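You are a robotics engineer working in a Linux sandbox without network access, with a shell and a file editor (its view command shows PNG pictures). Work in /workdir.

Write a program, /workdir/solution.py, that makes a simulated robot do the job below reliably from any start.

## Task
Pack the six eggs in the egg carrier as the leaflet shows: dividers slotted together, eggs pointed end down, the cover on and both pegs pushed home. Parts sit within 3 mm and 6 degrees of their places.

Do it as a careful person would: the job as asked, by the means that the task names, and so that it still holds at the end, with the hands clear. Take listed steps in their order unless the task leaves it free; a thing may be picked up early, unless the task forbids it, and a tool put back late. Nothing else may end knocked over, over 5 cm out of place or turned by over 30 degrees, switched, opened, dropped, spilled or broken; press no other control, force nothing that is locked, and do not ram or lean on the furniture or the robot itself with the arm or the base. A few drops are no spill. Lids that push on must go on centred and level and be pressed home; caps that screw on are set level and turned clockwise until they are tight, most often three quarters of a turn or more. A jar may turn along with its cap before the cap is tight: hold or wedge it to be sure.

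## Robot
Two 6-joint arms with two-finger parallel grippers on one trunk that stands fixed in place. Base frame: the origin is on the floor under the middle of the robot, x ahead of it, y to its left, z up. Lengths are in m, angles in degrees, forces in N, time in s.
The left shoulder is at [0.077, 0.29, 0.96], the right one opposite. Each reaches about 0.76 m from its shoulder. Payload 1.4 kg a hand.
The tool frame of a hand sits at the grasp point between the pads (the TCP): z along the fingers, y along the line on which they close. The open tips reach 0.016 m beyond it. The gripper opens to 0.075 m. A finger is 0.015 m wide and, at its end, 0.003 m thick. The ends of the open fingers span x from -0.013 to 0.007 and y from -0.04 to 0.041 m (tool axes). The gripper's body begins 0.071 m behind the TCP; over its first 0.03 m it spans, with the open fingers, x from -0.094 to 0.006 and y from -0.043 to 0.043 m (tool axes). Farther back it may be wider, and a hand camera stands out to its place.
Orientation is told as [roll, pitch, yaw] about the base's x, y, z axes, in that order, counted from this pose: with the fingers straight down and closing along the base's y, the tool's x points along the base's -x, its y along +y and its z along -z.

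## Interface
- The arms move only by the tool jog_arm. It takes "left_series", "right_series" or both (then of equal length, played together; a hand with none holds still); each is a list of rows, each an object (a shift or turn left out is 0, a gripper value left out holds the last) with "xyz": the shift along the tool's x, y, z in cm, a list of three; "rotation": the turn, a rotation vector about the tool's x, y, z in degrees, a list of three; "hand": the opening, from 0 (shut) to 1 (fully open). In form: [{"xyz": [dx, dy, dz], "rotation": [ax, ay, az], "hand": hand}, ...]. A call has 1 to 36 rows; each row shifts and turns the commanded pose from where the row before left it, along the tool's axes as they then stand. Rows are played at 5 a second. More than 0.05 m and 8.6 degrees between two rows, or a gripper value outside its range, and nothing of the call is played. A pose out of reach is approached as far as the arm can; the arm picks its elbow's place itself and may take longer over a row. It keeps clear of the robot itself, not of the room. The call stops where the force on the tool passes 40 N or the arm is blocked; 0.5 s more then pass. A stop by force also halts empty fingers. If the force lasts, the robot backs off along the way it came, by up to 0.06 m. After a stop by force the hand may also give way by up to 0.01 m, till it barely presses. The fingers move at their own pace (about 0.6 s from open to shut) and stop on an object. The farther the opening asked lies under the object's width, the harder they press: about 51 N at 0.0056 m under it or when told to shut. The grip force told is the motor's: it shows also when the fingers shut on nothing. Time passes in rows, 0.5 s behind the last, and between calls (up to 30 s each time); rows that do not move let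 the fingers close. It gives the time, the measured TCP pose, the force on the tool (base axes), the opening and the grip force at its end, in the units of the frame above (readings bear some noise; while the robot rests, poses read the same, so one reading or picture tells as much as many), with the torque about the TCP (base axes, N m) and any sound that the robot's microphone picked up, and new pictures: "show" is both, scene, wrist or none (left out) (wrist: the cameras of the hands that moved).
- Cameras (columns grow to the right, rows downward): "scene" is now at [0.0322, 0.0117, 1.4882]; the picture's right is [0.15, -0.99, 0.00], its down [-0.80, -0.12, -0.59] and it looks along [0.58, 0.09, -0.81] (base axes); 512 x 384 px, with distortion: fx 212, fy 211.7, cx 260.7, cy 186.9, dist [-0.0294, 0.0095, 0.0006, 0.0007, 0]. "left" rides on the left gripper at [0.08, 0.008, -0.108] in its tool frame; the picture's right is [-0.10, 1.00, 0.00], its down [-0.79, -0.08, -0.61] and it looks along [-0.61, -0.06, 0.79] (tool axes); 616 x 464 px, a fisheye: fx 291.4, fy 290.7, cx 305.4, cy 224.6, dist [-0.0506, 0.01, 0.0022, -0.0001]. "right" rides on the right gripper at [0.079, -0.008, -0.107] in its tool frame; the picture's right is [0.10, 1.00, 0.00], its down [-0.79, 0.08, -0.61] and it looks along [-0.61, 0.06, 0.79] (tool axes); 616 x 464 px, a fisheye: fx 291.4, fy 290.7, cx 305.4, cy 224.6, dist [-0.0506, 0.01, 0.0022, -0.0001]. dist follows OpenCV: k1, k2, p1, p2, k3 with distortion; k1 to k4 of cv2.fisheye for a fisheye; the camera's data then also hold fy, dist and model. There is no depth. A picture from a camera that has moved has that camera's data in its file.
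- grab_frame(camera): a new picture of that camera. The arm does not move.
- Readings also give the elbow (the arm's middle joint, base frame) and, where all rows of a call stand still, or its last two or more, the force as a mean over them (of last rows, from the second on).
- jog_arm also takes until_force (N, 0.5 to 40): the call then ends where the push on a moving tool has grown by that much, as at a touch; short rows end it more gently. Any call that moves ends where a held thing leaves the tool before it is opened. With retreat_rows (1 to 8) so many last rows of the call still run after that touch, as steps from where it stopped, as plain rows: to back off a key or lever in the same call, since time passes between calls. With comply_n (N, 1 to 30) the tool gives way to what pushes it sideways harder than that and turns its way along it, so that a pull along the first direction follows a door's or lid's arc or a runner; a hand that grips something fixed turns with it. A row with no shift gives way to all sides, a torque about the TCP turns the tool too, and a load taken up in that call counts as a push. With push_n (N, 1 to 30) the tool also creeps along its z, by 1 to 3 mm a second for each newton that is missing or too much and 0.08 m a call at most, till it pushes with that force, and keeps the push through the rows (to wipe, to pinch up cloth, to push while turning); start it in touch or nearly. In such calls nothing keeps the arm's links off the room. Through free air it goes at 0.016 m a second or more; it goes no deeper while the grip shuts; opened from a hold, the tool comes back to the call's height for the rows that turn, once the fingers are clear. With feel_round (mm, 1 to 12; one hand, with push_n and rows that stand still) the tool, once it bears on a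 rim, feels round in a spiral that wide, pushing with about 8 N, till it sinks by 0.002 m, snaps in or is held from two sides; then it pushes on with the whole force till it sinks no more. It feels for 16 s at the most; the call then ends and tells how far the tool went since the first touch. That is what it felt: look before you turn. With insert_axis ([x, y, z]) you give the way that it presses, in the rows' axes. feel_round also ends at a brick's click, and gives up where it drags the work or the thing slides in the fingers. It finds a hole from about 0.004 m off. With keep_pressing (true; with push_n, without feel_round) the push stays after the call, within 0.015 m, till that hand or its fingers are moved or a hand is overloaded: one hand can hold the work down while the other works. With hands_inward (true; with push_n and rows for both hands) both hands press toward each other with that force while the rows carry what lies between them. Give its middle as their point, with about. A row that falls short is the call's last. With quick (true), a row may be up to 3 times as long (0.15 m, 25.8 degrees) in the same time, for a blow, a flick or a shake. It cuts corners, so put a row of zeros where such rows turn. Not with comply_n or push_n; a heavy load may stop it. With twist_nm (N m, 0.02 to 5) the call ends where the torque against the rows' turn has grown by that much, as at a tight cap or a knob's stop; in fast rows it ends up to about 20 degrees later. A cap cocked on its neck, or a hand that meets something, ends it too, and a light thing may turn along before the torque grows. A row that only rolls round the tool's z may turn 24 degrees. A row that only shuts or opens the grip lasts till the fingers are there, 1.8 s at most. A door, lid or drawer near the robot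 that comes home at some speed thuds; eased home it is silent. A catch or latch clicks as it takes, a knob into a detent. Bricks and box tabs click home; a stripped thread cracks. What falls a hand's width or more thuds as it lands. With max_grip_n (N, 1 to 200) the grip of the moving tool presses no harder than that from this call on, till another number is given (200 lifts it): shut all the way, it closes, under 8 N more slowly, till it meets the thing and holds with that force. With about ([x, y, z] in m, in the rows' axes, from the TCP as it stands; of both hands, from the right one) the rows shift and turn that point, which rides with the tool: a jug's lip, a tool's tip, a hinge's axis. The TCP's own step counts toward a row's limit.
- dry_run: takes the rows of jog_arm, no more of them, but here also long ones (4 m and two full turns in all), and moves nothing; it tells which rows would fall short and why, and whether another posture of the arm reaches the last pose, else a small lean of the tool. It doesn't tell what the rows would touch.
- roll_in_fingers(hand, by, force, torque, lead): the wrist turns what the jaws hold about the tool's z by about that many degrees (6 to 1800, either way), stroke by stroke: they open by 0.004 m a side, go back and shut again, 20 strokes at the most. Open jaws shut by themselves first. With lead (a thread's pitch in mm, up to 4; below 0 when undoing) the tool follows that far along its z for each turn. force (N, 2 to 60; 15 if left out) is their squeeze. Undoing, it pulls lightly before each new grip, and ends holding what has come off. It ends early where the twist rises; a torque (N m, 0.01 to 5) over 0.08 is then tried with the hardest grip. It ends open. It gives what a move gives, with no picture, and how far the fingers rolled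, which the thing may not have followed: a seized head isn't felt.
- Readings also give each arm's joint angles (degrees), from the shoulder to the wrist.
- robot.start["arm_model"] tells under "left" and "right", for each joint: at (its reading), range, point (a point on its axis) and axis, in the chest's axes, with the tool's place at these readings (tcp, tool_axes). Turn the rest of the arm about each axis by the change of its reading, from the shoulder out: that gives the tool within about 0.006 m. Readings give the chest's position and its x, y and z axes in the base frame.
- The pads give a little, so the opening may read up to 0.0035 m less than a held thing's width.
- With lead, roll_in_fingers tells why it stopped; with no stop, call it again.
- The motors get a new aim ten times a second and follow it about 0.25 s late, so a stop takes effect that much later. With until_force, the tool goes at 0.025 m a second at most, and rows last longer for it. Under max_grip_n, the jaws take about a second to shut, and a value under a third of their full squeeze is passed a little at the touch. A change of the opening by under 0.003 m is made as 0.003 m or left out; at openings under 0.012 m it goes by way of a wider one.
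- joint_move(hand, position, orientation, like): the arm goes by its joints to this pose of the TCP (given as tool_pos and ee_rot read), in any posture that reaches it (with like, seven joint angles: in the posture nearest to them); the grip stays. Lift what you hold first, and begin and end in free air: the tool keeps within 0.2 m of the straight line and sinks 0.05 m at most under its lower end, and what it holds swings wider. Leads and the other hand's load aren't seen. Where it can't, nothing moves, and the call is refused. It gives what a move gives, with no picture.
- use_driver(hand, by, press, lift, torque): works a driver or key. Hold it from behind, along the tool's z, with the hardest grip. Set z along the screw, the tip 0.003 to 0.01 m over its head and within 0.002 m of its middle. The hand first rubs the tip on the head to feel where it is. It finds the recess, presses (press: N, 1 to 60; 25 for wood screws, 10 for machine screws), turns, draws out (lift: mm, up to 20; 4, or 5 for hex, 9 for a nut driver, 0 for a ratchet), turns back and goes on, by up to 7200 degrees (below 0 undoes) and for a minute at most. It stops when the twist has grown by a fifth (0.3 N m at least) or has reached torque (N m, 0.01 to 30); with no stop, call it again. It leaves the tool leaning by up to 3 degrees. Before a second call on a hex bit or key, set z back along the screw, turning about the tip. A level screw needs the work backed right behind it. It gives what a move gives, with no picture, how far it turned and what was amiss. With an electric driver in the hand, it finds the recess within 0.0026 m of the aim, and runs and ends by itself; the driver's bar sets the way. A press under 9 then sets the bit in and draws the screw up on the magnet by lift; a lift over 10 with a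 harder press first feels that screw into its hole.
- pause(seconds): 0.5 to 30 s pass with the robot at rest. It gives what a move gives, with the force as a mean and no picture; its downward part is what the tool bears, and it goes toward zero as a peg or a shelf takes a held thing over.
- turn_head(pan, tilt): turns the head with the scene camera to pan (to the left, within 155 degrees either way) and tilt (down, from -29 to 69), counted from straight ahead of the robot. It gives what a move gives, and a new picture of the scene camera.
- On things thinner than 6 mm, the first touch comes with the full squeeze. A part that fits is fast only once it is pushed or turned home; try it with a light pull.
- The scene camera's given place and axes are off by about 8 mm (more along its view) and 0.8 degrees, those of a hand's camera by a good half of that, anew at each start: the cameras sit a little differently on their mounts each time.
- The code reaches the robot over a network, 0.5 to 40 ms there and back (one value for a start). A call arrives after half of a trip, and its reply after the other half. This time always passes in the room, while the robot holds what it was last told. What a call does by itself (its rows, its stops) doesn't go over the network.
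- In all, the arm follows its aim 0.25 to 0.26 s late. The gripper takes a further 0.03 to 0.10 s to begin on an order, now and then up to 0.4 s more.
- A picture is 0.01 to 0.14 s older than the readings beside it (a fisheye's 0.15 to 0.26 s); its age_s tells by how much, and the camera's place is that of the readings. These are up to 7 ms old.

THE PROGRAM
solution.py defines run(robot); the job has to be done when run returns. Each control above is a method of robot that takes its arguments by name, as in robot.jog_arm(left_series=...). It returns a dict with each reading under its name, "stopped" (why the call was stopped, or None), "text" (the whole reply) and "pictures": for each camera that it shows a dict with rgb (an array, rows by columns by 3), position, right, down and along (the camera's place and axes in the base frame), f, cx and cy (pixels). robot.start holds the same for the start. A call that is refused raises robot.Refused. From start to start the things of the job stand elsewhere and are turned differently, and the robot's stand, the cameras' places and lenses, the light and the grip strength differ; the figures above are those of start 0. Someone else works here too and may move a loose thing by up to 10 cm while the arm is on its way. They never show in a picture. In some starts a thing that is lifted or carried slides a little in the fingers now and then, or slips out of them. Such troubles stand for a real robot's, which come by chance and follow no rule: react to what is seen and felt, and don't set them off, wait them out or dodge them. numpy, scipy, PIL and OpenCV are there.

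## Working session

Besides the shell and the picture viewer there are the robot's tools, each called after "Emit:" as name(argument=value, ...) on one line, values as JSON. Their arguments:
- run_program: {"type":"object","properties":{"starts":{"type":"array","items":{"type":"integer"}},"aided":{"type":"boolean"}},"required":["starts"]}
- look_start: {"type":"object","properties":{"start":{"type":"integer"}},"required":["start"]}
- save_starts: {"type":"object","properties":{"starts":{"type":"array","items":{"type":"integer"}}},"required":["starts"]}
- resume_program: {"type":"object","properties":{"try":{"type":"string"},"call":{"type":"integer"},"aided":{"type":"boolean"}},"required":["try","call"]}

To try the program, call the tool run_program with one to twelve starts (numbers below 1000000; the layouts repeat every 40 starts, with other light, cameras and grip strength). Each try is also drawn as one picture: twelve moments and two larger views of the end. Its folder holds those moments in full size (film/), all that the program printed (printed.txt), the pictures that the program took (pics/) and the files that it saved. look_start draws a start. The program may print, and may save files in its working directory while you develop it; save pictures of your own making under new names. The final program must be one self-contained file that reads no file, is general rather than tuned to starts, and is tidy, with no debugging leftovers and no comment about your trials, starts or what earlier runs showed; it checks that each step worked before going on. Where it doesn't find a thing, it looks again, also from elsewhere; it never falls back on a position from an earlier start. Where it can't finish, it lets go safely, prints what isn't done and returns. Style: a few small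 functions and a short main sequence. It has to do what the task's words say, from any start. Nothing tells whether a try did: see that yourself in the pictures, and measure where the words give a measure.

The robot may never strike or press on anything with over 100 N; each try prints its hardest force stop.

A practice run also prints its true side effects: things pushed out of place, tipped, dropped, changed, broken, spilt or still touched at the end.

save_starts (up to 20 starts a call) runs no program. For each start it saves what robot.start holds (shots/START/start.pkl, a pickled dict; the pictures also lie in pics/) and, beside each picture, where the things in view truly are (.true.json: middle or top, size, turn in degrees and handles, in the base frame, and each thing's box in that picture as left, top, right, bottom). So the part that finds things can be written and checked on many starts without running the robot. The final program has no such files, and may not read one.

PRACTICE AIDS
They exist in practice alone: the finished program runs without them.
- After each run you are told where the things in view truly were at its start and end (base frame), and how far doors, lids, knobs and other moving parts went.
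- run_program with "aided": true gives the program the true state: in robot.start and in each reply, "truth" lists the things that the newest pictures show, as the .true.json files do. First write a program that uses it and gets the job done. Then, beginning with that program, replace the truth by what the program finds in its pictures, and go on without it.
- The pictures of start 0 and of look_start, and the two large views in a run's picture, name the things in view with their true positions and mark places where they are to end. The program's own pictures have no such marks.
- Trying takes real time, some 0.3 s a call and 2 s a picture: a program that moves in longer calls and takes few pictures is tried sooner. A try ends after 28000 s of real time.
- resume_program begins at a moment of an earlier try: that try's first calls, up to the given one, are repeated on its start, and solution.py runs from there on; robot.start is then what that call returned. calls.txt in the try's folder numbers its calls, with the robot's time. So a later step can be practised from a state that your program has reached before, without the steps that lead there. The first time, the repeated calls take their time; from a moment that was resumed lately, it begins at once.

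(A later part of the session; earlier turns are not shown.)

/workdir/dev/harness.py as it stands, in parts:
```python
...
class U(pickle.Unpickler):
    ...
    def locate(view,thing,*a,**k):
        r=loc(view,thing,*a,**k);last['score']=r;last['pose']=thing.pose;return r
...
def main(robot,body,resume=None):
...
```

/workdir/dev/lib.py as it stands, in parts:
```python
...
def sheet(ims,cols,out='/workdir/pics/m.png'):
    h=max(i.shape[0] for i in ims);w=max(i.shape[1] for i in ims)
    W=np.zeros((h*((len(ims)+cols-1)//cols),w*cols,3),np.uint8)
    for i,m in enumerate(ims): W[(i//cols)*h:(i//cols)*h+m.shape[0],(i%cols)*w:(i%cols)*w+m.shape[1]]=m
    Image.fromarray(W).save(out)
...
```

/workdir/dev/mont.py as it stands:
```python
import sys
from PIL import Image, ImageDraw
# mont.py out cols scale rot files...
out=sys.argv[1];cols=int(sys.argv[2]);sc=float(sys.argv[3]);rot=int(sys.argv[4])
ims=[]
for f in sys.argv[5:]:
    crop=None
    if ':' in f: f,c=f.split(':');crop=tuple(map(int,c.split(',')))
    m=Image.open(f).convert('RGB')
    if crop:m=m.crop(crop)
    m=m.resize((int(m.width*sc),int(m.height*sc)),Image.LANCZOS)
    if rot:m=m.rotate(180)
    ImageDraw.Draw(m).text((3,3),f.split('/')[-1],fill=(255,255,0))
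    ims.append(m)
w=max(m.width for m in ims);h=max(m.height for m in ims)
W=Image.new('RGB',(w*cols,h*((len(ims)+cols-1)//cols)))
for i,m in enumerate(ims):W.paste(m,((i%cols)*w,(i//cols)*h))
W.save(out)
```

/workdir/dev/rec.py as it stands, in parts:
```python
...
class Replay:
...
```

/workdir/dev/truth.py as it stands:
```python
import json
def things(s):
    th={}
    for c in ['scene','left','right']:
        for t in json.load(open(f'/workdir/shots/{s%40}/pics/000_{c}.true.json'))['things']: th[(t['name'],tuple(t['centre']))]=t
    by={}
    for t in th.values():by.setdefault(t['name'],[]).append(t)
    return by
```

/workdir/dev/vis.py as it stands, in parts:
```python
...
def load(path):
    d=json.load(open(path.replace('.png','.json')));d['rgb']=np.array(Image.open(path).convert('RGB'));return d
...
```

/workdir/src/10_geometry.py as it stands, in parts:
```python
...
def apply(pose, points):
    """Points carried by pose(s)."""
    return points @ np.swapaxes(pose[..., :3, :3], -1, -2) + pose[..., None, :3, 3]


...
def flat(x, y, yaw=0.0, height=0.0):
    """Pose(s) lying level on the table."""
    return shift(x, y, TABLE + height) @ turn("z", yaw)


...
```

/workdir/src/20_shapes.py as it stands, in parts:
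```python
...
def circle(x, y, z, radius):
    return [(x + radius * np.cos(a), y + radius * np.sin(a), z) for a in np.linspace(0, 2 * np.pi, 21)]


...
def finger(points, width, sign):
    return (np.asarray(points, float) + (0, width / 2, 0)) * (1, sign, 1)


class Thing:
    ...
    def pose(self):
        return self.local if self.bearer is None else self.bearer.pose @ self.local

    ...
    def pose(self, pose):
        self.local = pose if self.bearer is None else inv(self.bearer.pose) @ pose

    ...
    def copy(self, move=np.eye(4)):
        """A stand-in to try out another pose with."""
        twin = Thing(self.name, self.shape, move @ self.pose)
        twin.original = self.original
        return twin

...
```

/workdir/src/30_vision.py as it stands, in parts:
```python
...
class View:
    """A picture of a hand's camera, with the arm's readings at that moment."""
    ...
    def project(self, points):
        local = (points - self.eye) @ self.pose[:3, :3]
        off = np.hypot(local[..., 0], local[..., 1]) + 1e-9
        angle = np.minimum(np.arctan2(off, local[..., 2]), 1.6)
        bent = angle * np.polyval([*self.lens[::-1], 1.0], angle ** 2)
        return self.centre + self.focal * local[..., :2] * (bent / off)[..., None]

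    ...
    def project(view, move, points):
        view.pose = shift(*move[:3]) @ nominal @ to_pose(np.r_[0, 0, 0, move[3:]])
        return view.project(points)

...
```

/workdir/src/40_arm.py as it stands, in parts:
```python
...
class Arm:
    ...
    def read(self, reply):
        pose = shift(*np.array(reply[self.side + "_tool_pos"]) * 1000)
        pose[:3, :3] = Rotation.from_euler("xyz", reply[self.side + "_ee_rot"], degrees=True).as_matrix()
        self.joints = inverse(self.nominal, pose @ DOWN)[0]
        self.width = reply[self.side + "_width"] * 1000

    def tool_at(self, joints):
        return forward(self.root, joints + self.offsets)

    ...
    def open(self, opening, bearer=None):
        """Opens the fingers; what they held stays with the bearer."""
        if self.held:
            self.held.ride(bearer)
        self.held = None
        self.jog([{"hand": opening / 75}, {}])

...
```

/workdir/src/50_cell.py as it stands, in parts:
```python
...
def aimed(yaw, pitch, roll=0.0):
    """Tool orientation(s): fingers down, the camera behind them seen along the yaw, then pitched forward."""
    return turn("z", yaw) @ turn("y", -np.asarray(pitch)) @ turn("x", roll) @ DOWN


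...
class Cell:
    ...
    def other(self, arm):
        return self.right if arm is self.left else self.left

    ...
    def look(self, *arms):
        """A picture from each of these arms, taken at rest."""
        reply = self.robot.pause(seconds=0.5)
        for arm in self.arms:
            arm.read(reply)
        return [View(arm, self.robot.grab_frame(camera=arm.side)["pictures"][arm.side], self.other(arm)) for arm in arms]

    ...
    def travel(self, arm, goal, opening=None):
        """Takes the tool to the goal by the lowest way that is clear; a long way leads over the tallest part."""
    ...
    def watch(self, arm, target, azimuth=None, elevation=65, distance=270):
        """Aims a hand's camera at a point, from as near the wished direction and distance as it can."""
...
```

View /workdir/pics/m.png

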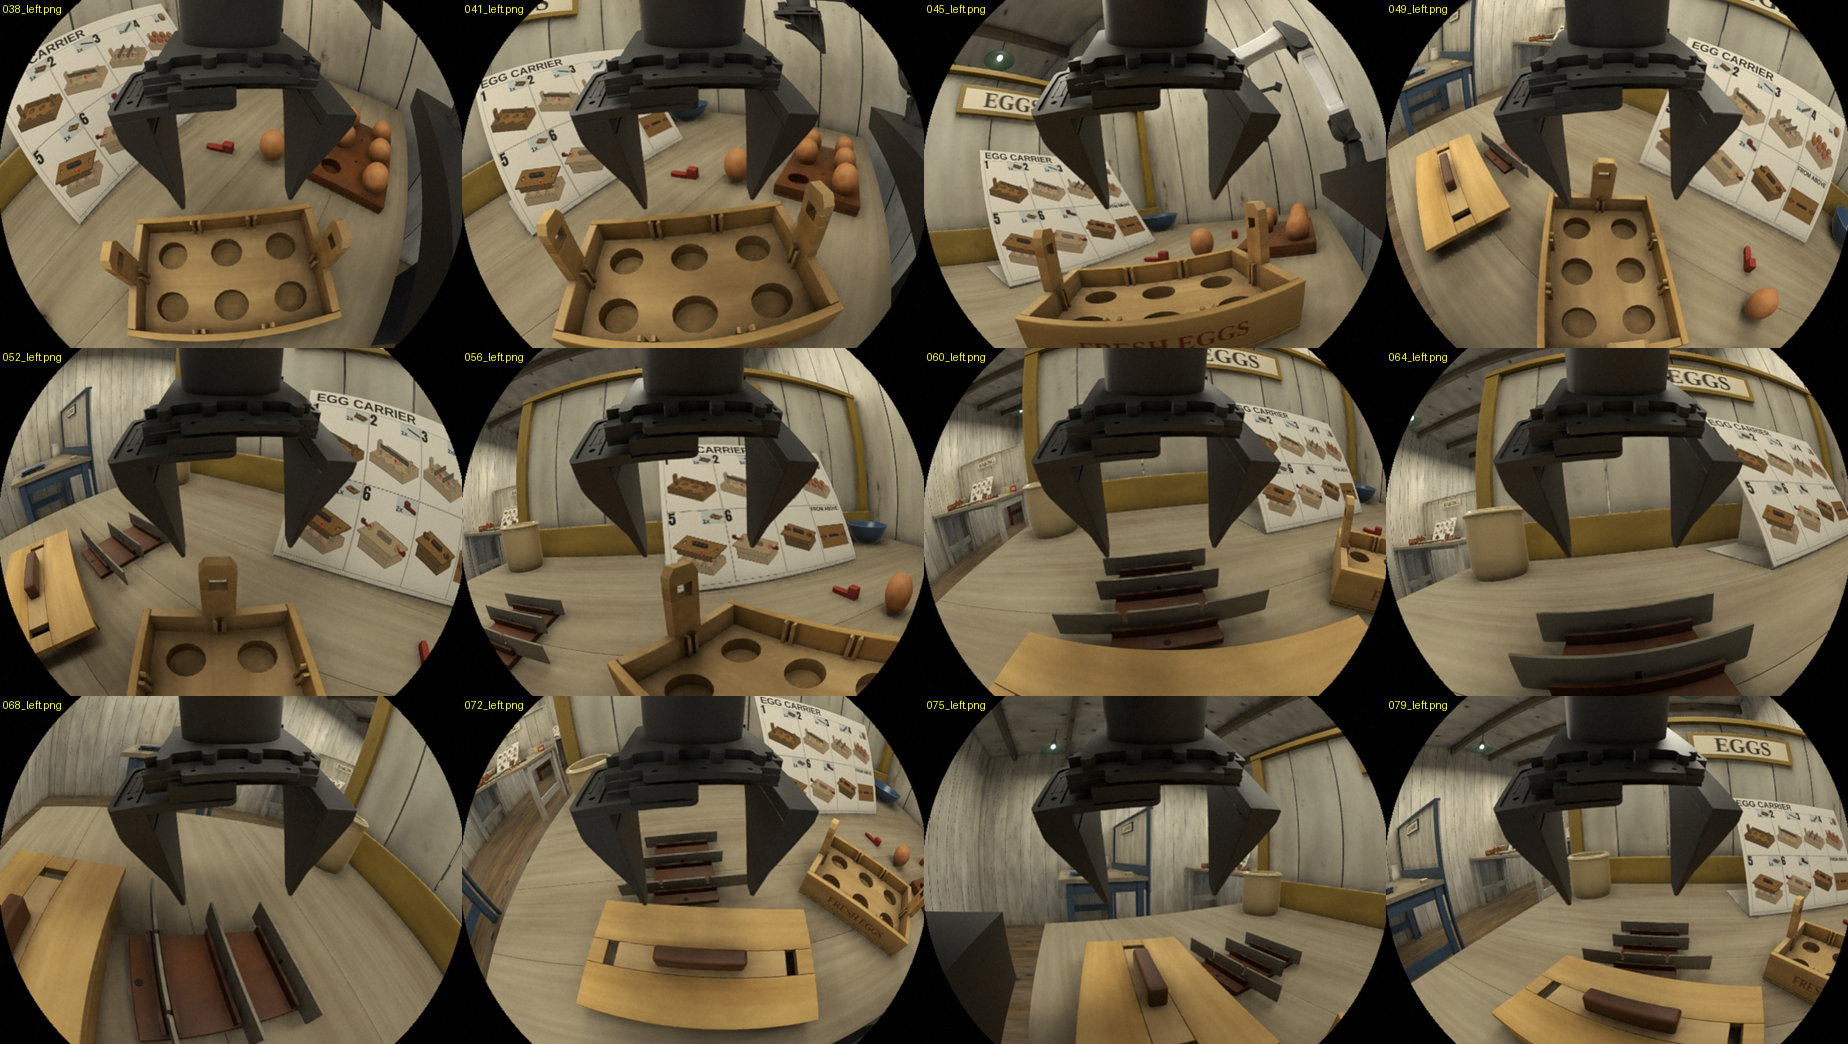

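```bash
cd /workdir; P=runs/005_start22/pics; python3 dev/mont.py pics/m.png 3 6 1 $P/052_left.png:275,50,375,140 $P/041_left.png:230,130,330,220 $P/041_left.png:420,60,520,150 $P/056_left.png:100,20,200,110 $P/038_left.png:260,0,360,90 $P/041_left.png:100,100,200,190; python3 - <<'E'
import pickle,numpy as np
st,log=pickle.load(open('/workdir/runs/010_start22/rec.pkl','rb'))
for i,(n,k,d) in enumerate(log):
    if 160<i<208:
        t=[ (x['centre'],x.get('tilt'),x.get('yaw')) for x in d.get('truth',[]) if 'long' in x['name'] or 'egg carrier' in x['name']] if n=='grab_frame' else ''
        print(i+1,n,d.get('left_tool_pos'),d.get('left_ee_rot'),d.get('left_force'),d.get('left_ft_torque'),t)
E
```

```text
162 pause [0.3308, 0.1007, 0.8139] [-3.2, 3.3, -90.4] [0.5, 0.6, 0.2] [-0.02, 0.0, 0.01] 
163 grab_frame None None None None [([0.329, 0.09, 0.791], 0, -90.0), ([0.328, 0.091, 0.799], 1, 90.0)]
164 grab_frame None None None None [([0.329, 0.09, 0.791], 0, -90.0), ([0.328, 0.091, 0.799], 1, 90.0)]
165 jog_arm [0.3306, 0.1003, 0.8109] [-3.3, 3.3, -90.4] [-0.3, -0.7, 1.8] [0.02, 0.04, -0.02] 
166 jog_arm [0.3305, 0.1003, 0.807] [-3.2, 3.3, -90.5] [-0.2, 0.4, 2.0] [0.03, 0.05, -0.02] 
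167 jog_arm [0.3311, 0.1009, 0.8034] [-3.1, 3.1, -90.3] [0.6, -1.0, 1.1] [0.03, 0.04, 0.01] 
168 jog_arm [0.3308, 0.1003, 0.7994] [-3.1, 3.1, -90.4] [1.3, -1.4, 0.1] [0.07, 0.06, -0.02] 
169 jog_arm [0.3315, 0.1014, 0.7956] [-3.0, 3.1, -90.2] [1.7, -1.0, 2.0] [0.06, 0.05, 0.01] 
170 jog_arm [0.3308, 0.1009, 0.7921] [-3.0, 3.1, -90.3] [0.4, 0.7, 1.7] [0.03, 0.01, 0.02] 
171 jog_arm [0.3313, 0.1009, 0.791] [-3.1, 2.8, -90.2] [-2.2, 0.9, 4.4] [-0.43, -0.1, -0.05] 
172 jog_arm [0.3312, 0.1006, 0.7909] [-3.1, 2.8, -90.2] [0.0, 1.5, 7.3] [-0.72, -0.22, -0.11] 
173 jog_arm [0.3312, 0.1005, 0.7907] [-3.1, 2.7, -90.3] [-1.3, 2.3, 9.0] [-0.98, -0.26, -0.17] 
174 jog_arm [0.3311, 0.1004, 0.7907] [-3.1, 2.7, -90.3] [-1.6, 1.5, 8.7] [-0.85, -0.23, -0.11] 
175 jog_arm [0.3311, 0.1004, 0.7907] [-3.1, 2.7, -90.3] [-1.5, 0.6, 7.5] [-0.74, -0.2, -0.14] 
176 jog_arm [0.3311, 0.1004, 0.7907] [-3.2, 2.7, -90.3] [-0.9, 1.5, 7.7] [-0.79, -0.23, -0.08] 
177 jog_arm [0.3311, 0.1001, 0.7908] [-3.1, 2.7, -90.3] [-1.5, 2.4, 8.5] [-0.91, -0.24, -0.13] 
178 jog_arm [0.3313, 0.1001, 0.7907] [-3.0, 2.6, -90.3] [-1.4, 1.3, 7.9] [-0.99, -0.2, -0.17] 
179 pause [0.3312, 0.1001, 0.7906] [-3.0, 2.6, -90.3] [-1.1, 1.3, 8.7] [-0.8, -0.17, -0.1] 
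180 grab_frame None None None None [([0.329, 0.09, 0.791], 0, -90.0), ([0.328, 0.09, 0.776], 1, 90.0)]
181 grab_frame None None None None [([0.329, 0.09, 0.791], 0, -90.0), ([0.328, 0.09, 0.776], 1, 90.0)]
182 jog_arm [0.3303, 0.0998, 0.7913] [-3.1, 2.6, -90.4] [-1.7, 1.8, -0.1] [0.0, 0.0, 0.0] 
183 jog_arm [0.3299, 0.1002, 0.792] [-3.2, 2.7, -90.3] [0.3, 0.3, -0.7] [-0.05, -0.03, 0.0] 
184 jog_arm [0.3304, 0.1007, 0.8012] [-3.1, 2.5, -90.2] [0.3, 0.5, -1.1] [-0.01, 0.0, 0.0] 
185 jog_arm [0.3314, 0.0995, 0.8065] [-2.7, 1.8, -90.5] [2.1, -0.9, -0.9] [0.03, -0.04, 0.01] 
186 jog_arm [0.3305, 0.1009, 0.8108] [-3.2, 2.1, -90.4] [2.0, -3.6, -2.5] [0.07, 0.0, 0.03] 
187 jog_arm [0.33, 0.1004, 0.8164] [-3.0, 1.5, -90.3] [-3.3, 2.5, -0.6] [0.02, -0.09, 0.06] 
188 jog_arm [0.3299, 0.1004, 0.82] [-3.2, 1.4, -90.3] [0.1, 0.7, -0.8] [-0.05, -0.02, 0.01] 
189 jog_arm [0.3321, 0.1003, 0.8259] [-2.9, 0.9, -90.2] [-0.2, -0.2, -0.7] [0.0, -0.03, 0.04] 
190 jog_arm [0.3312, 0.1009, 0.8308] [-2.9, 0.9, -90.2] [0.5, -0.2, -0.7] [0.01, -0.04, 0.02] 
191 jog_arm [0.3312, 0.1009, 0.8352] [-3.0, 0.9, -90.3] [0.1, -0.5, -0.9] [0.03, -0.05, 0.01] 
192 jog_arm [0.3307, 0.1014, 0.8414] [-3.2, 0.3, -90.0] [1.4, -1.6, -2.3] [-0.04, -0.07, -0.05] 
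193 jog_arm [0.3321, 0.1015, 0.8451] [-2.8, 0.1, -89.9] [2.9, -3.5, -0.3] [0.02, 0.0, 0.05] 
194 jog_arm [0.3314, 0.1011, 0.85] [-2.8, 0.1, -90.0] [-0.9, 0.1, -1.1] [-0.02, 0.0, -0.01] 
195 jog_arm [0.3319, 0.1011, 0.8551] [-2.8, 0.0, -90.0] [-0.8, 0.4, -0.5] [0.0, -0.05, 0.01] 
196 jog_arm [0.3324, 0.1022, 0.8611] [-3.0, -0.7, -90.0] [0.1, -1.4, -0.7] [-0.02, -0.06, 0.08] 
197 jog_arm [0.3313, 0.1014, 0.8656] [-3.1, -0.6, -90.1] [-3.3, 2.8, -1.4] [-0.02, -0.04, -0.04] 
198 jog_arm [0.3322, 0.1009, 0.8713] [-2.5, -1.0, -90.2] [-3.7, 3.8, -1.3] [-0.11, -0.03, -0.03] 
199 jog_arm [0.3322, 0.1024, 0.8741] [-2.7, -0.9, -89.9] [-0.9, 0.1, -0.8] [-0.02, -0.08, 0.0] 
200 jog_arm [0.3329, 0.1028, 0.8796] [-2.8, -1.0, -89.8] [-0.7, 0.8, -1.5] [-0.02, -0.03, 0.02] 
201 jog_arm [0.3327, 0.1026, 0.8851] [-2.7, -1.5, -89.8] [-3.5, 2.5, -2.2] [-0.01, -0.03, 0.05] 
202 pause [0.3327, 0.1022, 0.8851] [-2.6, -1.5, -89.8] [-0.5, 0.5, 0.0] [0.0, -0.07, 0.03] 
203 grab_frame None None None None [([0.329, 0.09, 0.791], 0, -90.0), ([0.33, 0.091, 0.871], 4, 90.0)]
204 grab_frame None None None None [([0.329, 0.09, 0.791], 0, -90.0), ([0.33, 0.091, 0.871], 4, 90.0)]
205 jog_arm [0.3321, 0.1011, 0.8849] [-2.6, -1.6, -90.0] [-3.1, 3.1, -1.1] [-0.03, -0.02, -0.03] 
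206 jog_arm [0.3327, 0.1002, 0.8816] [-2.9, -1.6, -89.7] [-1.3, 0.7, -1.8] [0.02, -0.03, -0.02] 
207 jog_arm [0.333, 0.0989, 0.8801] [-2.7, -1.6, -89.8] [0.0, -0.2, -0.4] [0.02, 0.01, -0.03] 
208 jog_arm [0.3329, 0.099, 0.8796] [-2.7, -1.7, -89.8] [0.9, 0.9, 0.7] [0.0, 0.03, -0.06] 
```

View /workdir/pics/m.png

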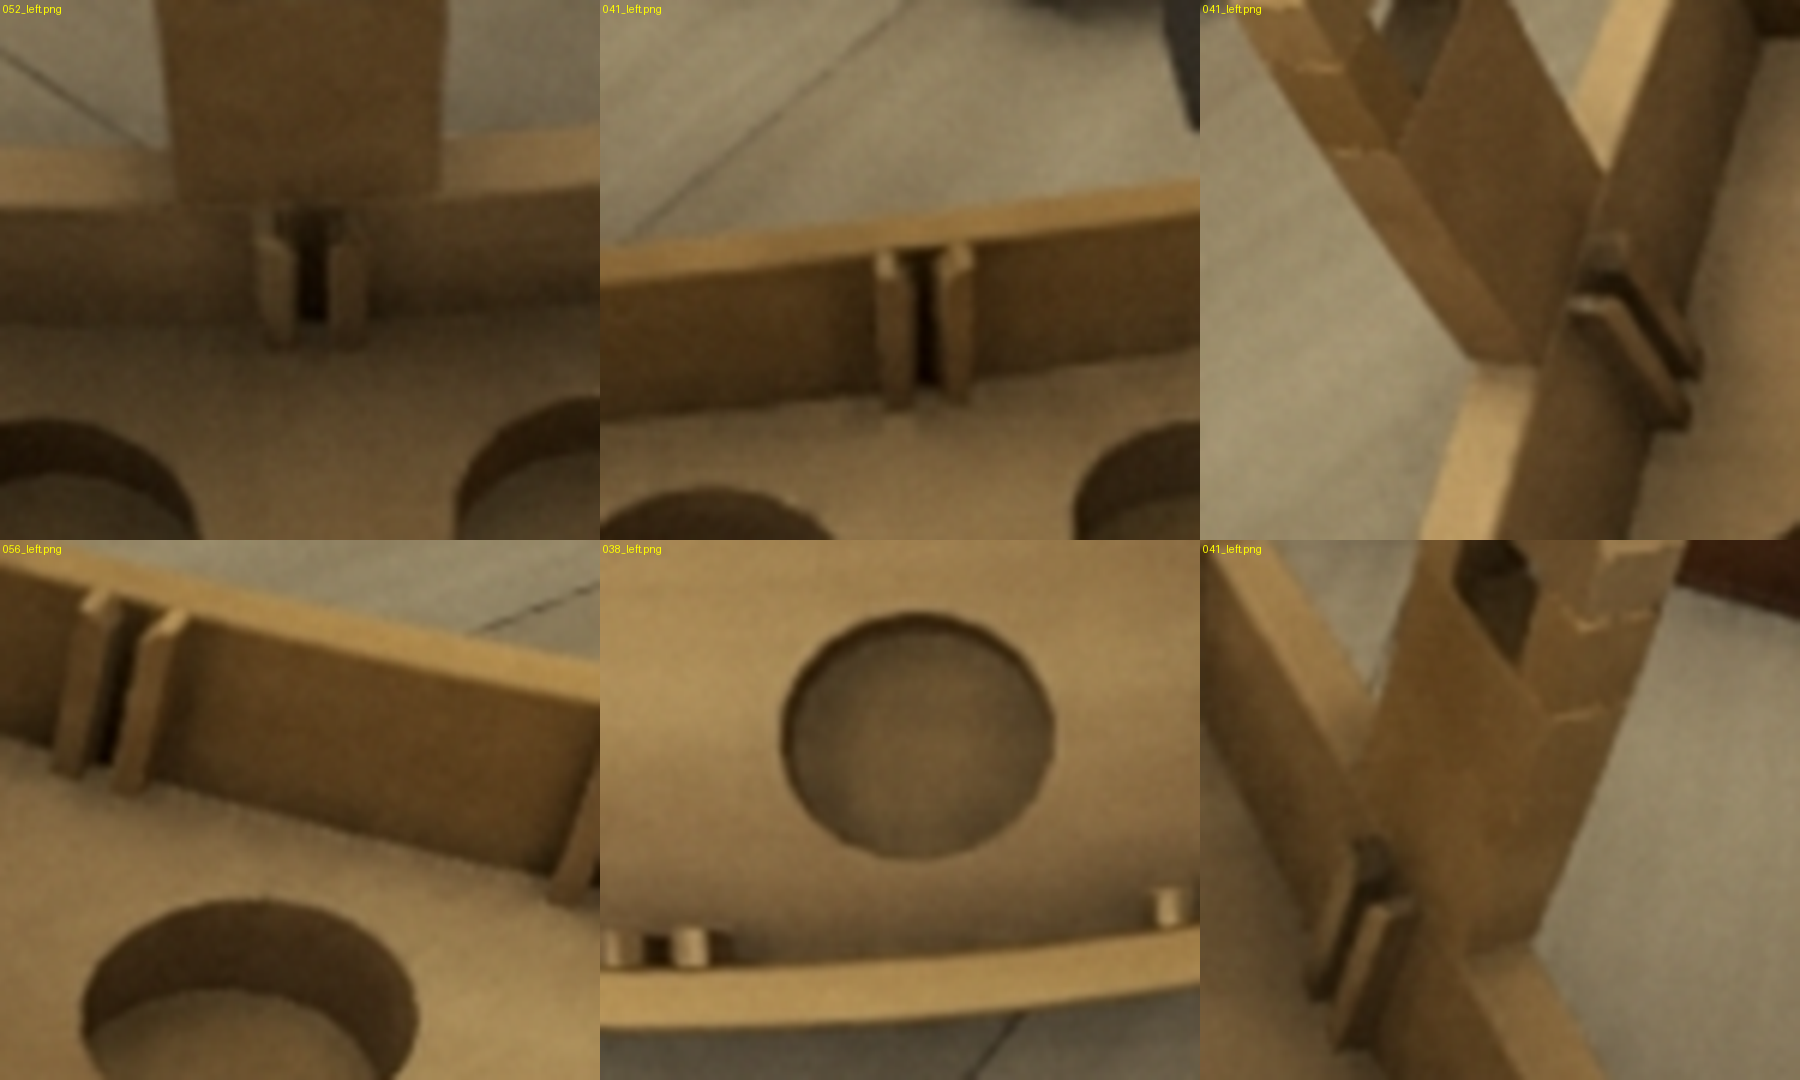

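```bash
cd /workdir; sed -n 1,70p runs/010_start22/printed.txt | cut -c1-170; ls runs/010_start22/dbg | tr '\n' ' '; grep -n grab runs/010_start22/calls.txt | sed -n 20,34p
```

```text
   0  SURVEY
   1    travel r [260.0 -320.0 990.0] q [ -5. -15. 114.  71.   1.   5.]
   2    travel l [290.0 420.0 1000.0] q [ 27.  -4. 103.  70.  -5. -26.]
   5    travel l [370.0 400.0 990.0] q [ 21.  -5. 109.  48. -10. -18.]
   8    travel l [400.0 160.0 1000.0] q [-24.   1. 102.  46.   7.  12.]
  11    travel l [290.0 130.0 1000.0] q [-36.   2.  98.  70.   6.  25.]
  14    travel l [260.0 420.0 990.0] q [ 29.  -8. 109.  70.  -5. -29.]
  15    travel r [280.0 -130.0 1000.0] q [ 36.   1.  98.  73.  -5. -35.]
  18    travel r [400.0 -110.0 1000.0] q [ 33.   6.  97.  47. -15. -24.]
  21    travel r [400.0 -310.0 990.0] q [ -2.  -6. 112.  41.   1.   1.]
  24    travel r [290.0 -320.0 1000.0] q [ -5. -10. 108.  70.   1.   5.]
  27    travel r [301.3 155.0 942.0] q [ 65.  49.  43.  69. -19. -44.]
  30    travel r [359.7 109.3 942.0] q [51. 46. 49. 66. 18. 43.]
  33    travel r [260.0 -320.0 990.0] q [ -5. -15. 114.  71.   1.   5.]
  34    travel l [342.8 136.9 942.3] q [-39.  20.  91.  73.   5. -55.]
  37    travel l [391.7 183.7 912.7] q [-11.  26.  88.  68.  -5.  57.]
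  39  carrier [358.2 152.2 740.0] 41
  39  cover [293.4 434.9 740.0] 80
  39  tray [285.6 -151.0 740.0] -90
  39  rack [460.5 442.0 740.0] -90
  39  egg [422.6 -54.3 737.9] 0
  39  egg [247.2 -75.5 746.0] -0
  39  egg [246.5 -227.9 745.9] -0
  39  egg [322.0 -227.9 744.5] -0
  39  egg [322.7 -150.8 745.3] -0
  39  egg [248.9 -151.0 742.0] 0
  39  peg [412.0 -222.4 739.5] -76
  39  peg [507.5 -24.9 738.6] 14
  39  CHECKPOINT survey
  39  BRING_CARRIER
  39    TAKE carrier
  40      travel l [431.4 217.4 895.0] q [-15.  38.  75.  71.  -1. -34.]
  42      see l carrier 0.91 moved [-0.3 0.8 1.0 0.1 0.1 -0.3]
  49      slide l 7 calls way [-0.0 -0.4 -32.5] err [0.0 0.2 -0.5 -0.1 -0.1 -0.0] lead [-0.3 -0.3 -3.0]
  51      see l carrier 0.94 moved [0.8 -0.7 -0.1 -0.1 -0.0 0.1]
  62      slide l 11 calls way [0.8 -0.5 -21.7] err [0.2 -0.5 -0.6 0.1 0.0 -0.1] lead [0.8 -0.6 3.3]
  64      see l carrier 0.93 moved [0.2 -0.4 0.2 0.0 -0.0 -0.0]
  65      shut l 9.9
  66    slide l 1 calls way [-8.3 0.3 0.1] err [1.1 0.5 -0.4 -0.0 -0.2 -1.0] lead [0.1 -0.9 3.6]
  67    slide l 1 calls way [-8.7 -1.0 0.4] err [0.1 1.0 -0.4 0.0 0.2 -0.3] lead [0.1 -1.6 3.8]
  68    slide l 1 calls way [-8.0 -1.9 0.4] err [-0.5 0.1 -0.5 0.2 0.2 -0.2] lead [0.1 -1.6 3.8]
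  69    slide l 1 calls way [-7.7 -1.5 0.5] err [-1.0 -0.0 -0.3 0.2 0.3 0.0] lead [0.7 -1.5 4.0]
  70    slide l 1 calls way [-7.5 -1.7 0.3] err [-1.8 1.4 -0.0 0.2 0.2 0.3] lead [1.9 -2.5 4.0]
  71    slide l 1 calls way [-6.9 -3.6 0.0] err [-1.2 0.6 -0.6 0.1 0.4 0.0] lead [2.7 -2.8 4.4]
  72    slide l 1 calls way [-7.7 -3.2 0.6] err [-0.6 0.8 -0.6 0.3 0.3 -0.1] lead [3.1 -3.3 4.8]
  73    slide l 1 calls way [-8.5 -3.9 0.6] err [-1.2 0.7 0.2 0.1 0.3 0.1] lead [3.9 -3.8 4.7]
  74    slide l 1 calls way [-8.0 -4.4 -0.2] err [-1.8 1.9 0.0 0.2 0.3 0.0] lead [5.1 -5.0 4.7]
  75    slide l 1 calls way [-7.5 -6.0 -0.0] err [0.0 1.4 0.4 0.1 0.1 0.2] lead [5.0 -6.0 4.4]
  76    slide l 1 calls way [-9.4 -6.0 -0.4] err [-0.7 -0.5 0.3 0.2 0.0 -0.1] lead [5.5 -5.7 4.2]
  77    slide l 1 calls way [-8.7 -4.7 -0.3] err [0.5 -0.3 -0.6 -0.1 0.1 -0.1] lead [5.5 -5.7 4.2]
  86    slide l 7 calls way [0.0 0.0 45.0] err [0.1 -0.5 0.4 -0.0 0.1 -0.0] lead [0.5 -0.2 3.1]
  88    see l carrier 0.90 moved [-1.8 0.0 0.3 -0.2 0.2 -0.2]
  88  CHECKPOINT near
  88  FIT_DIVIDER
  88    TAKE divider
  89      travel l [410.5 440.4 832.0] q [27. 37. 91. 56. -1. 63.]
  91      see l rack 0.74 moved [1.0 1.3 2.3 -0.0 -0.2 0.2]
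  98      slide l 7 calls way [0.0 1.9 -34.3] err [-1.0 0.4 -1.1 -0.2 0.3 0.1] lead [-0.8 1.3 -3.0]
 100      see l rack 0.69 moved [0.0 1.4 0.2 -0.1 0.4 -0.0]
 107      slide l 7 calls way [0.9 1.2 -20.6] err [-0.1 0.2 -0.3 0.3 -0.1 0.0] lead [-1.4 0.1 -2.9]
 109      see l rack 0.72 moved [0.2 -1.3 -0.5 -0.3 0.2 -0.2]
 110      shut l 1.8
 116    slide l 6 calls way [0.0 0.0 25.0] err [-0.5 0.4 -0.6 -0.1 0.1 0.1] lead [1.4 0.4 3.4]
 116    PUT carrier
 118      travel l [328.8 90.6 901.6] q [-40.  24.  94.  63.  -4. -50.]
 119      travel r [228.7 -53.2 976.9] q [ 58. -31. 140.  18.  -2.   1.]
 122        see l carrier 0.95 moved [0.7 -1.1 0.0 -0.2 -0.1 -0.1]
 122        see r divider 0.79 moved [0.2 -1.9 -0.5 -1.1 -0.1 -0.2]
 122      => in base [-2.0 -0.4 134.4 0.4 4.6 0.4] grip [-0.9 -0.3 28.1]
 128      slide l 6 calls way [-0.6 -0.9 -20.3] err [-0.0 -0.5 0.1 -0.0 0.1 0.0] lead [-0.3 0.8 -1.4]
0042_l_carrier.jpg 0051_l_carrier.jpg 0064_l_carrier.jpg 0088_l_carrier.jpg 0091_l_rack.jpg 0100_l_rack.jpg 0109_l_rack.jpg 0122_l_carrier.jpg 0122_r_divider.jpg 0131_l_carrier.jpg 0131_r_divider.jpg 0142_l_carrier.jpg 0142_r_divider.jpg 0148_l_carrier.jpg 0148_r_divider.jpg 0164_l_carrier.jpg 0164_r_divider.jpg 0181_l_carrier.jpg 0181_r_divider.jpg 0204_l_carrier.jpg 0204_r_divider.jpg 0213_l_carrier.jpg 0213_r_divider.jpg 0227_l_carrier.jpg 0227_r_divider.jpg 0233_l_carrier.jpg 0233_r_divider.jpg 0254_l_carrier.jpg 0254_r_divider.jpg 0273_l_carrier.jpg 0273_r_divider.jpg 0292_l_carrier.jpg 0292_r_divider.jpg 0305_l_carrier.jpg 0305_r_divider.jpg 0313_l_carrier.jpg 0313_r_divider.jpg 0328_l_carrier.jpg 0328_r_divider.jpg 121:121 154.8 s grab_frame
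122:122 154.8 s grab_frame
130:130 160.7 s grab_frame
131:131 160.7 s grab_frame
141:141 167.8 s grab_frame
142:142 167.8 s grab_frame
147:147 171.2 s grab_frame
148:148 171.3 s grab_frame
163:163 182.2 s grab_frame
164:164 182.2 s grab_frame
180:180 193.5 s grab_frame
181:181 193.5 s grab_frame
203:203 209.5 s grab_frame
204:204 209.5 s grab_frame
212:212 215.3 s grab_frame
```

```bash
cd /workdir; P=runs/010_start22/pics; python3 dev/mont.py pics/m.png 2 1.5 1 $P/186_left.png $P/187_right.png $P/205_left.png $P/206_right.png; sed -n 70,100p runs/010_start22/printed.txt | cut -c1-170
```

```text
 128      slide l 6 calls way [-0.6 -0.9 -20.3] err [-0.0 -0.5 0.1 -0.0 0.1 0.0] lead [-0.3 0.8 -1.4]
 131        see l carrier 0.96 moved [0.6 0.4 0.3 0.1 -0.1 0.2]
 131        see r divider 0.69 moved [0.1 0.5 0.9 0.2 -0.2 -0.1]
 131      => in base [-3.1 0.3 114.7 0.3 4.0 -0.2] grip [-1.0 -0.3 27.2]
 136      slide l 5 calls way [0.2 0.6 -11.7] err [-0.2 -0.0 -0.8 -0.0 0.0 -0.1] lead [0.5 0.5 0.0]
 139      slide l 3 calls way [0.2 3.5 0.8] err [-0.4 -0.2 0.4 -0.1 -0.1 0.0] lead [0.7 1.7 2.1]
 142        see l carrier 0.85 moved [1.1 0.5 -0.4 -0.1 0.0 0.2]
 142        see r divider 0.68 moved [0.1 0.2 -0.6 -0.3 -0.1 -0.1]
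 142      => in base [0.2 1.3 103.2 -0.1 4.2 -0.2] grip [-0.8 -0.3 27.9]
 145      slide l 3 calls way [1.4 -1.8 -8.1] err [0.0 -0.3 0.3 -0.2 0.0 -0.2] lead [-0.8 1.2 0.0]
 148        see l carrier 0.83 moved [-1.5 -0.1 0.7 0.0 0.2 -0.3]
 148        see r divider 0.69 moved [0.1 -0.7 -0.2 -0.8 -0.1 -0.2]
 148      => in base [0.1 -1.0 94.6 -0.3 0.9 0.1] grip [-1.0 -0.3 27.9]
 161      slide l 13 calls way [-0.9 -0.8 -46.6] err [-0.2 -0.0 -0.3 0.1 0.1 -0.2] lead [-1.0 1.2 -1.0]
 164        see l carrier 0.73 moved [0.5 -0.8 -0.2 -0.0 -0.1 0.0]
 164        see r divider 0.71 moved [0.1 -1.4 0.3 0.4 -0.1 -0.1]
 164      => in base [0.4 0.6 48.2 0.1 -0.5 -0.1] grip [-1.2 -0.2 27.7]
 178      slide l 14 calls way [0.5 -0.3 -29.2] err [0.3 -0.6 6.1 -0.2 -0.1 -0.1] lead [-2.2 2.4 -8.0]
 181        see l carrier 0.70 moved [0.9 -0.1 -0.4 0.1 -0.0 0.2]
 181        see r divider 0.79 moved [0.1 -1.8 0.8 0.3 -0.0 -0.1]
 181      => in base [-3.6 0.6 26.2 0.3 -0.0 -0.2] grip [-4.3 -0.2 26.9]
 201      slide l 19 calls way [1.3 3.9 94.8] err [0.2 0.4 -0.0 -0.0 -0.1 0.1] lead [0.8 -0.5 3.7]
 204        see l carrier 0.94 moved [-0.5 1.2 0.3 0.0 0.0 -0.0]
 204        see r divider 0.76 moved [0.2 2.9 -1.4 -0.2 -0.1 -0.1]
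 204      => in base [0.1 -0.9 120.3 -0.3 4.1 0.1] grip [-0.4 -0.3 28.1]
 210      slide l 6 calls way [-0.8 -2.7 -6.2] err [0.2 -0.4 0.1 -0.0 0.1 -0.1] lead [-0.6 -0.8 -0.4]
 213        see l carrier 0.95 moved [-0.4 -0.6 -0.0 -0.0 -0.1 -0.3]
 213        see r divider 0.67 moved [0.2 -0.1 -0.1 -0.4 -0.1 -0.1]
 213      => in base [-3.4 -1.0 113.3 0.1 4.5 0.2] grip [-1.8 -0.3 28.2]
 217      slide l 4 calls way [-1.0 0.6 -10.3] err [-0.0 -0.4 0.0 0.0 -0.1 0.1] lead [-1.1 0.4 -2.4]
 224      slide l 7 calls way [0.1 3.9 -0.1] err [0.2 -0.1 0.7 -0.1 -0.2 -0.2] lead [0.1 2.2 0.2]
```

View /workdir/pics/m.png

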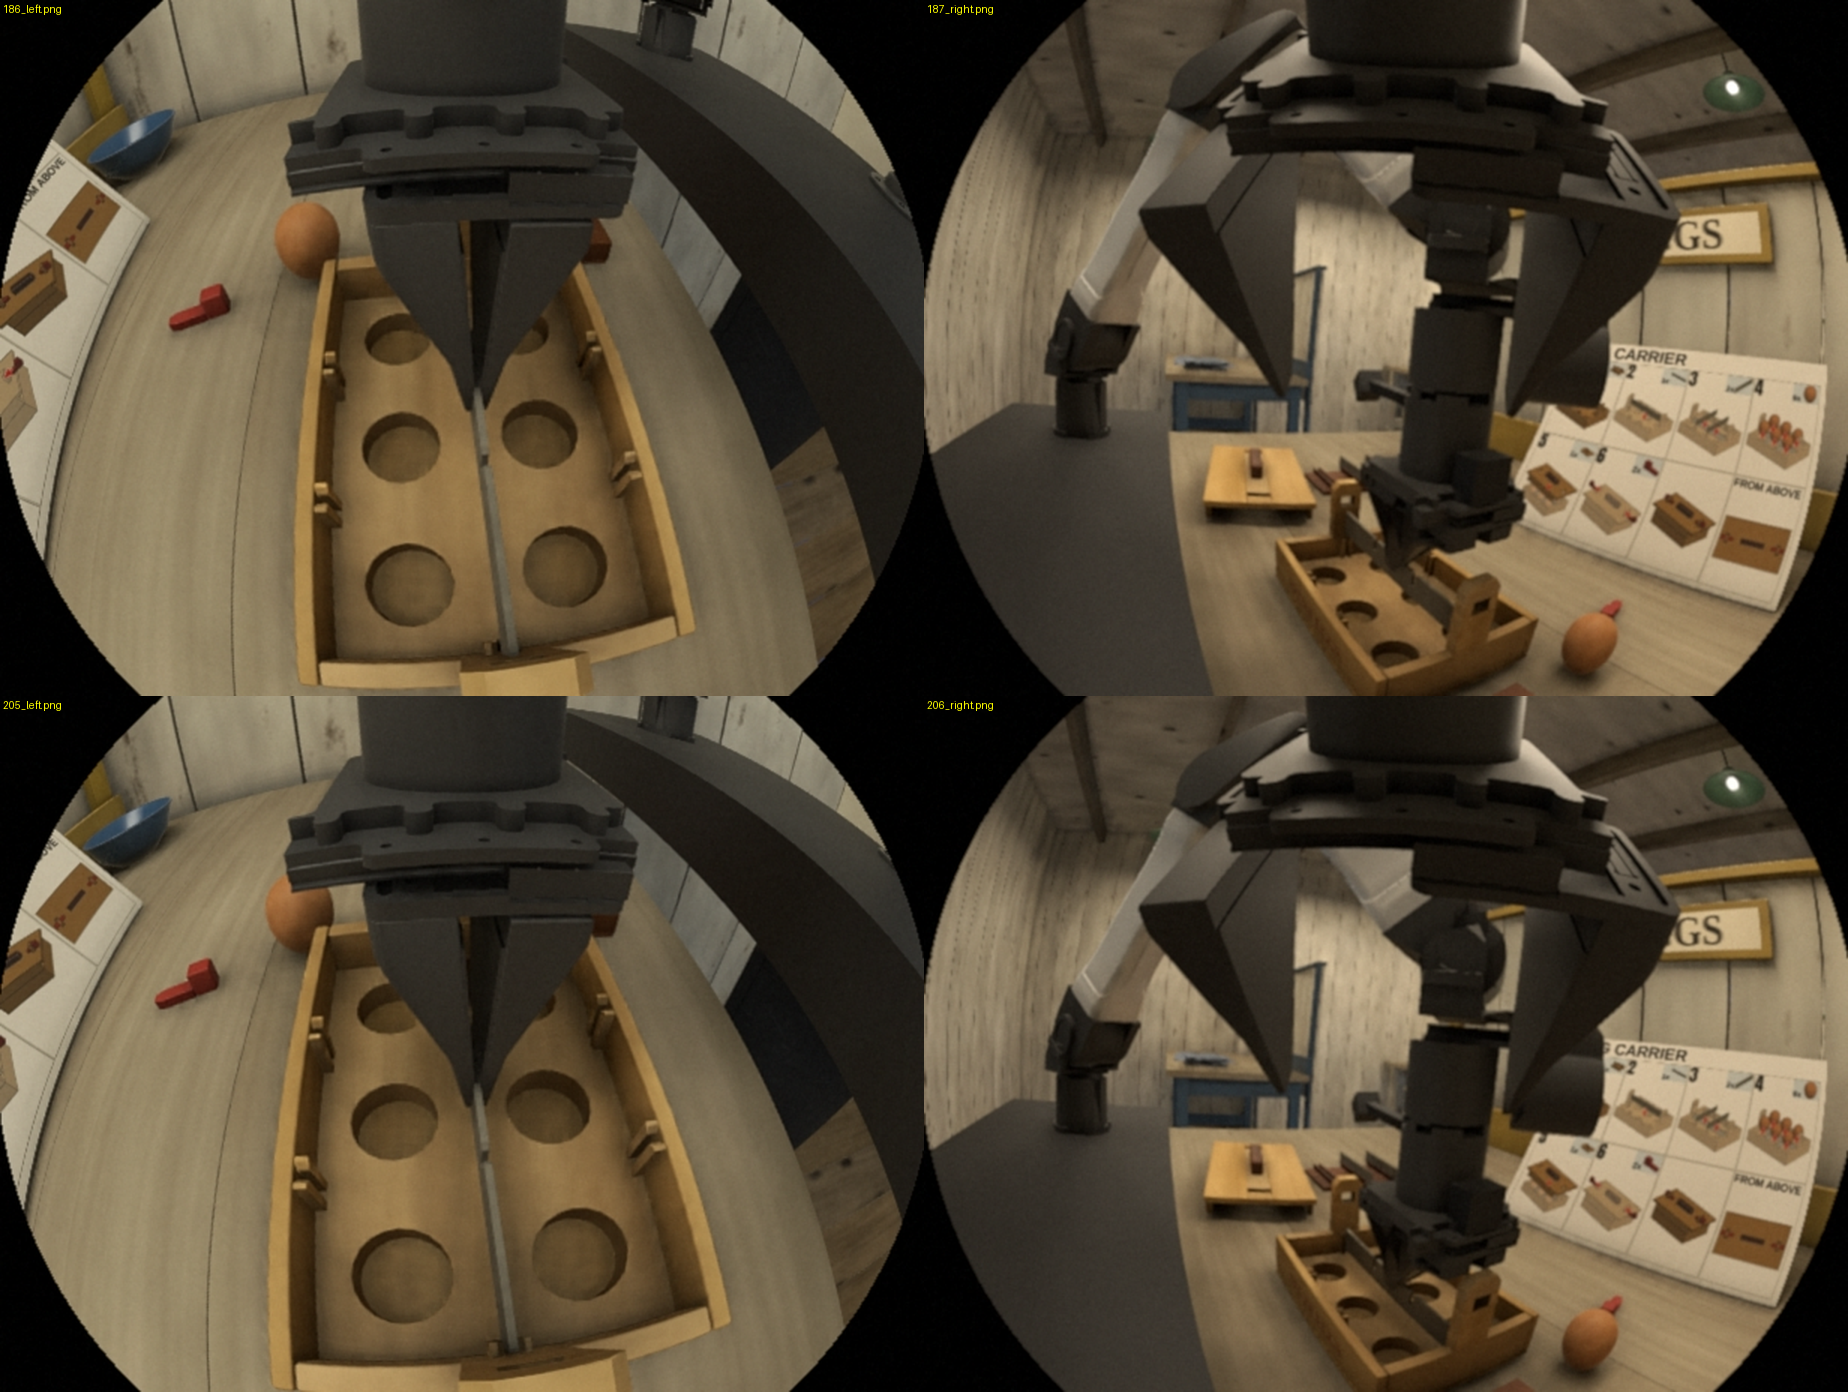

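```bash
cd /workdir; cat > dev/ld.py <<'E'
from lib import *
import harness as H
def load(run,ck):
    u=H.U(open(f'/workdir/runs/{run}/ck_{ck}.pkl','rb'));u.robot=None;return u.load()
def views(run,cell,want=None):
    r=Replay(f'/workdir/runs/{run}');V={};k=0
    for i,(n,kw,d) in enumerate(r.log):
        if 'left_width' in d:cell.left.read(d);cell.right.read(d)
        for c,p in d['pictures'].items():
            if want is None or i+1 in want:
                p=dict(p,rgb=np.array(Image.open(r.files[k]).convert('RGB')));a=getattr(cell,c);V[i+1]=View(a,p,cell.other(a));V[i+1].truth=d.get('truth')
            k+=1
    return V
E
cat > /tmp/a.py <<'E'
import sys;sys.path.insert(0,'/workdir/dev')
from ld import *
cell=load('010_start22','near');V=views('010_start22',cell,(122,164,181));ims=[]
for n,v in V.items():
    t=cell.carrier.copy();locate(v,t,10,2,(),(2.5,.7));v.pose=cell.carrier.pose@inv(t.pose)@v.pose
    a,q,w=v.other;T=a.tool_at(q);sc=5
    im=cv2.resize(255*np.clip(v.rgb/160,0,1)**.55,None,fx=sc,fy=sc,interpolation=cv2.INTER_CUBIC).astype(np.uint8)
    for P,c in((finger(FINGER,w,1),(255,0,0)),(finger(FINGER,w,-1),(0,255,0)),(HOUSINGS[0],(0,128,255))):
        for u in v.project(apply(T,P)):cv2.circle(im,tuple(((u+.5)*sc).astype(int).tolist()),2,c,-1)
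    c=(v.project(apply(T,np.array([[-40,0,-40.]])))[0]*sc).astype(int)
    ims.append(im[max(0,c[1]-330):c[1]+330,c[0]-320:c[0]+320][::-1,::-1])
sheet(ims,3)
E
python3 /tmp/a.py
```

```text
(no output)
```

View /workdir/pics/m.png

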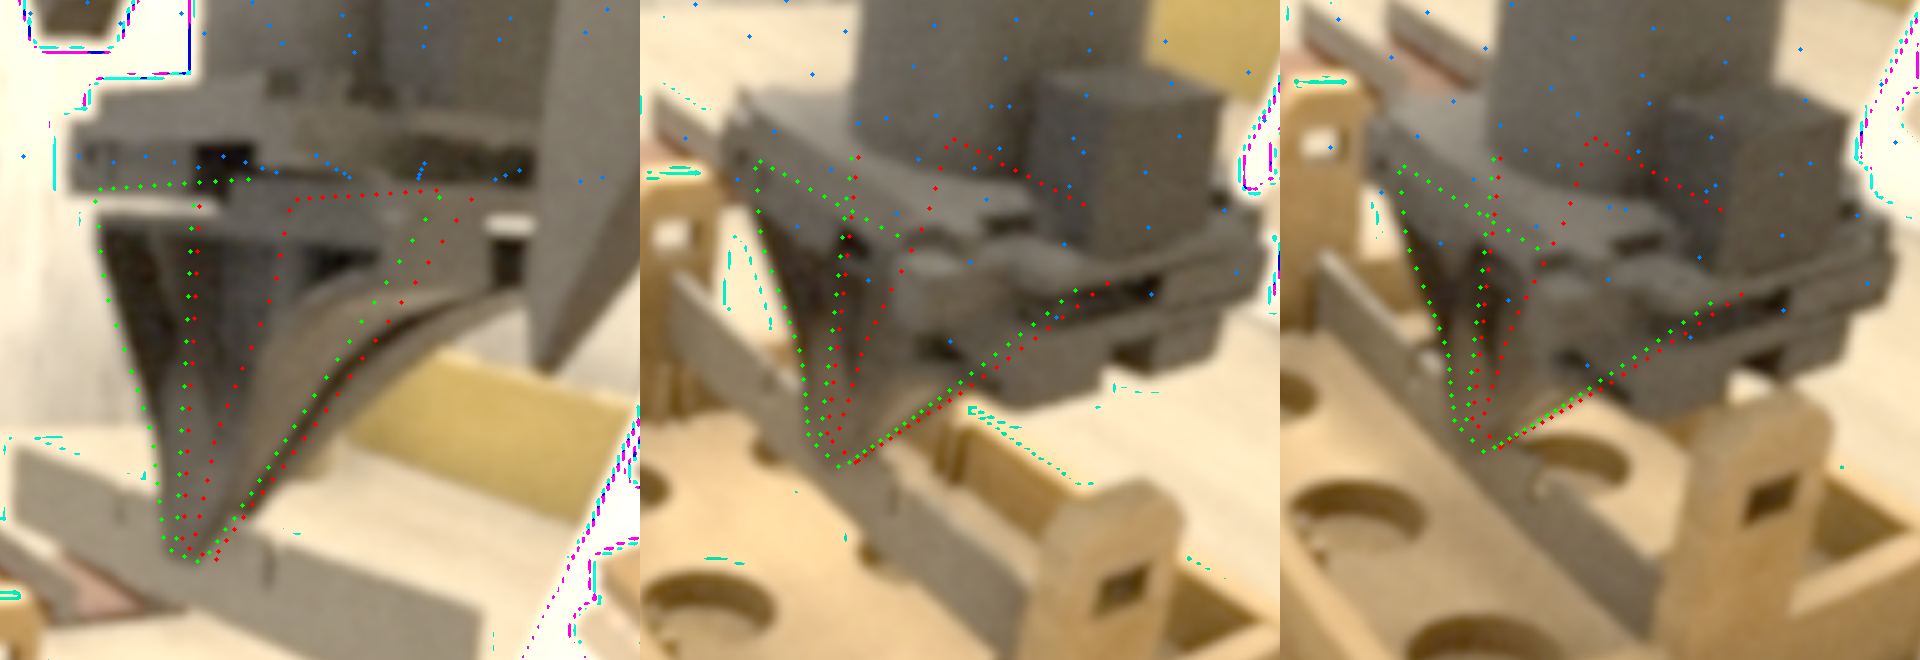

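```bash
cd /workdir; cat > dev/job_grip.py <<'E'
import lib,harness as H
from lib import *
def body(robot,cell):
    L,R=cell.left,cell.right
    for yaw,pitch,roll,op in((-25,0,-25,0),(-25,0,-25,50),(-115,25,0,0),(-115,25,0,50),(65,-20,0,50)):
        T=flat(330,130,0,230)@aimed(yaw,pitch,roll)
        cell.travel(L,T,op)
        if op==0 and yaw==-25:cell.watch(R,apply(T,np.array([[-40,0,-40.]]))[0],65,25,250)
        cell.look(R)
E
cat > solution.py <<'E'
import sys;sys.path.insert(0,'/workdir/dev')
def run(robot):
    import harness,job_grip
    harness.main(robot,job_grip.body,'/workdir/runs/010_start22/ck_near.pkl')
E
```

```text
(no output)
```

Emit:
resume_program(try="010_start22", call=88, aided=true)

```text
start 22: the program ran to its end; ended at 142 s after 17 calls; force stops 0; side effects: none; picture: runs/011_start22/film.png
truly, at the start (base frame, m): egg carrier middle [0.358, 0.151, 0.791], turned -139.0 degrees; long divider middle [0.41, 0.44, 0.76], turned -90.0 degrees; short divider middle [0.46, 0.44, 0.76], turned -90.0 degrees; short divider middle [0.51, 0.44, 0.76], turned -90.0 degrees; brown egg middle [0.247, -0.075, 0.774], turned -90.0 degrees; brown egg middle [0.419, -0.053, 0.768], turned 170.0 degrees; brown egg middle [0.247, -0.15, 0.774], turned -90.0 degrees; brown egg middle [0.322, -0.15, 0.774], turned -90.0 degrees; brown egg middle [0.247, -0.225, 0.774], turned -90.0 degrees; brown egg middle [0.322, -0.225, 0.774], turned -90.0 degrees; carrier cover middle [0.293, 0.431, 0.768], turned 80.0 degrees; locking peg middle [0.505, -0.024, 0.75], turned -166.0 degrees; locking peg middle [0.411, -0.219, 0.75], turned 103.0 degrees; leaflet middle [0.708, 0.038, 0.873], turned -84.0 degrees
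truly, at the end (base frame, m): egg carrier middle [0.329, 0.09, 0.791], turned -90.0 degrees; long divider middle [0.41, 0.44, 0.76], turned -90.0 degrees; short divider middle [0.46, 0.44, 0.76], turned -90.0 degrees; short divider middle [0.51, 0.44, 0.76], turned -90.0 degrees; brown egg middle [0.247, -0.075, 0.774], turned -90.0 degrees; brown egg middle [0.419, -0.053, 0.768], turned 170.0 degrees; brown egg middle [0.247, -0.15, 0.774], turned -90.0 degrees; brown egg middle [0.322, -0.15, 0.774], turned -90.0 degrees; brown egg middle [0.247, -0.225, 0.774], turned -90.0 degrees; brown egg middle [0.322, -0.225, 0.774], turned -90.0 degrees; carrier cover middle [0.293, 0.431, 0.768], turned 80.0 degrees; locking peg middle [0.505, -0.024, 0.75], turned -166.0 degrees; locking peg middle [0.411, -0.219, 0.75], turned 103.0 degrees; leaflet middle [0.708, 0.038, 0.873], turned -84.0 degrees
cpu 0
```

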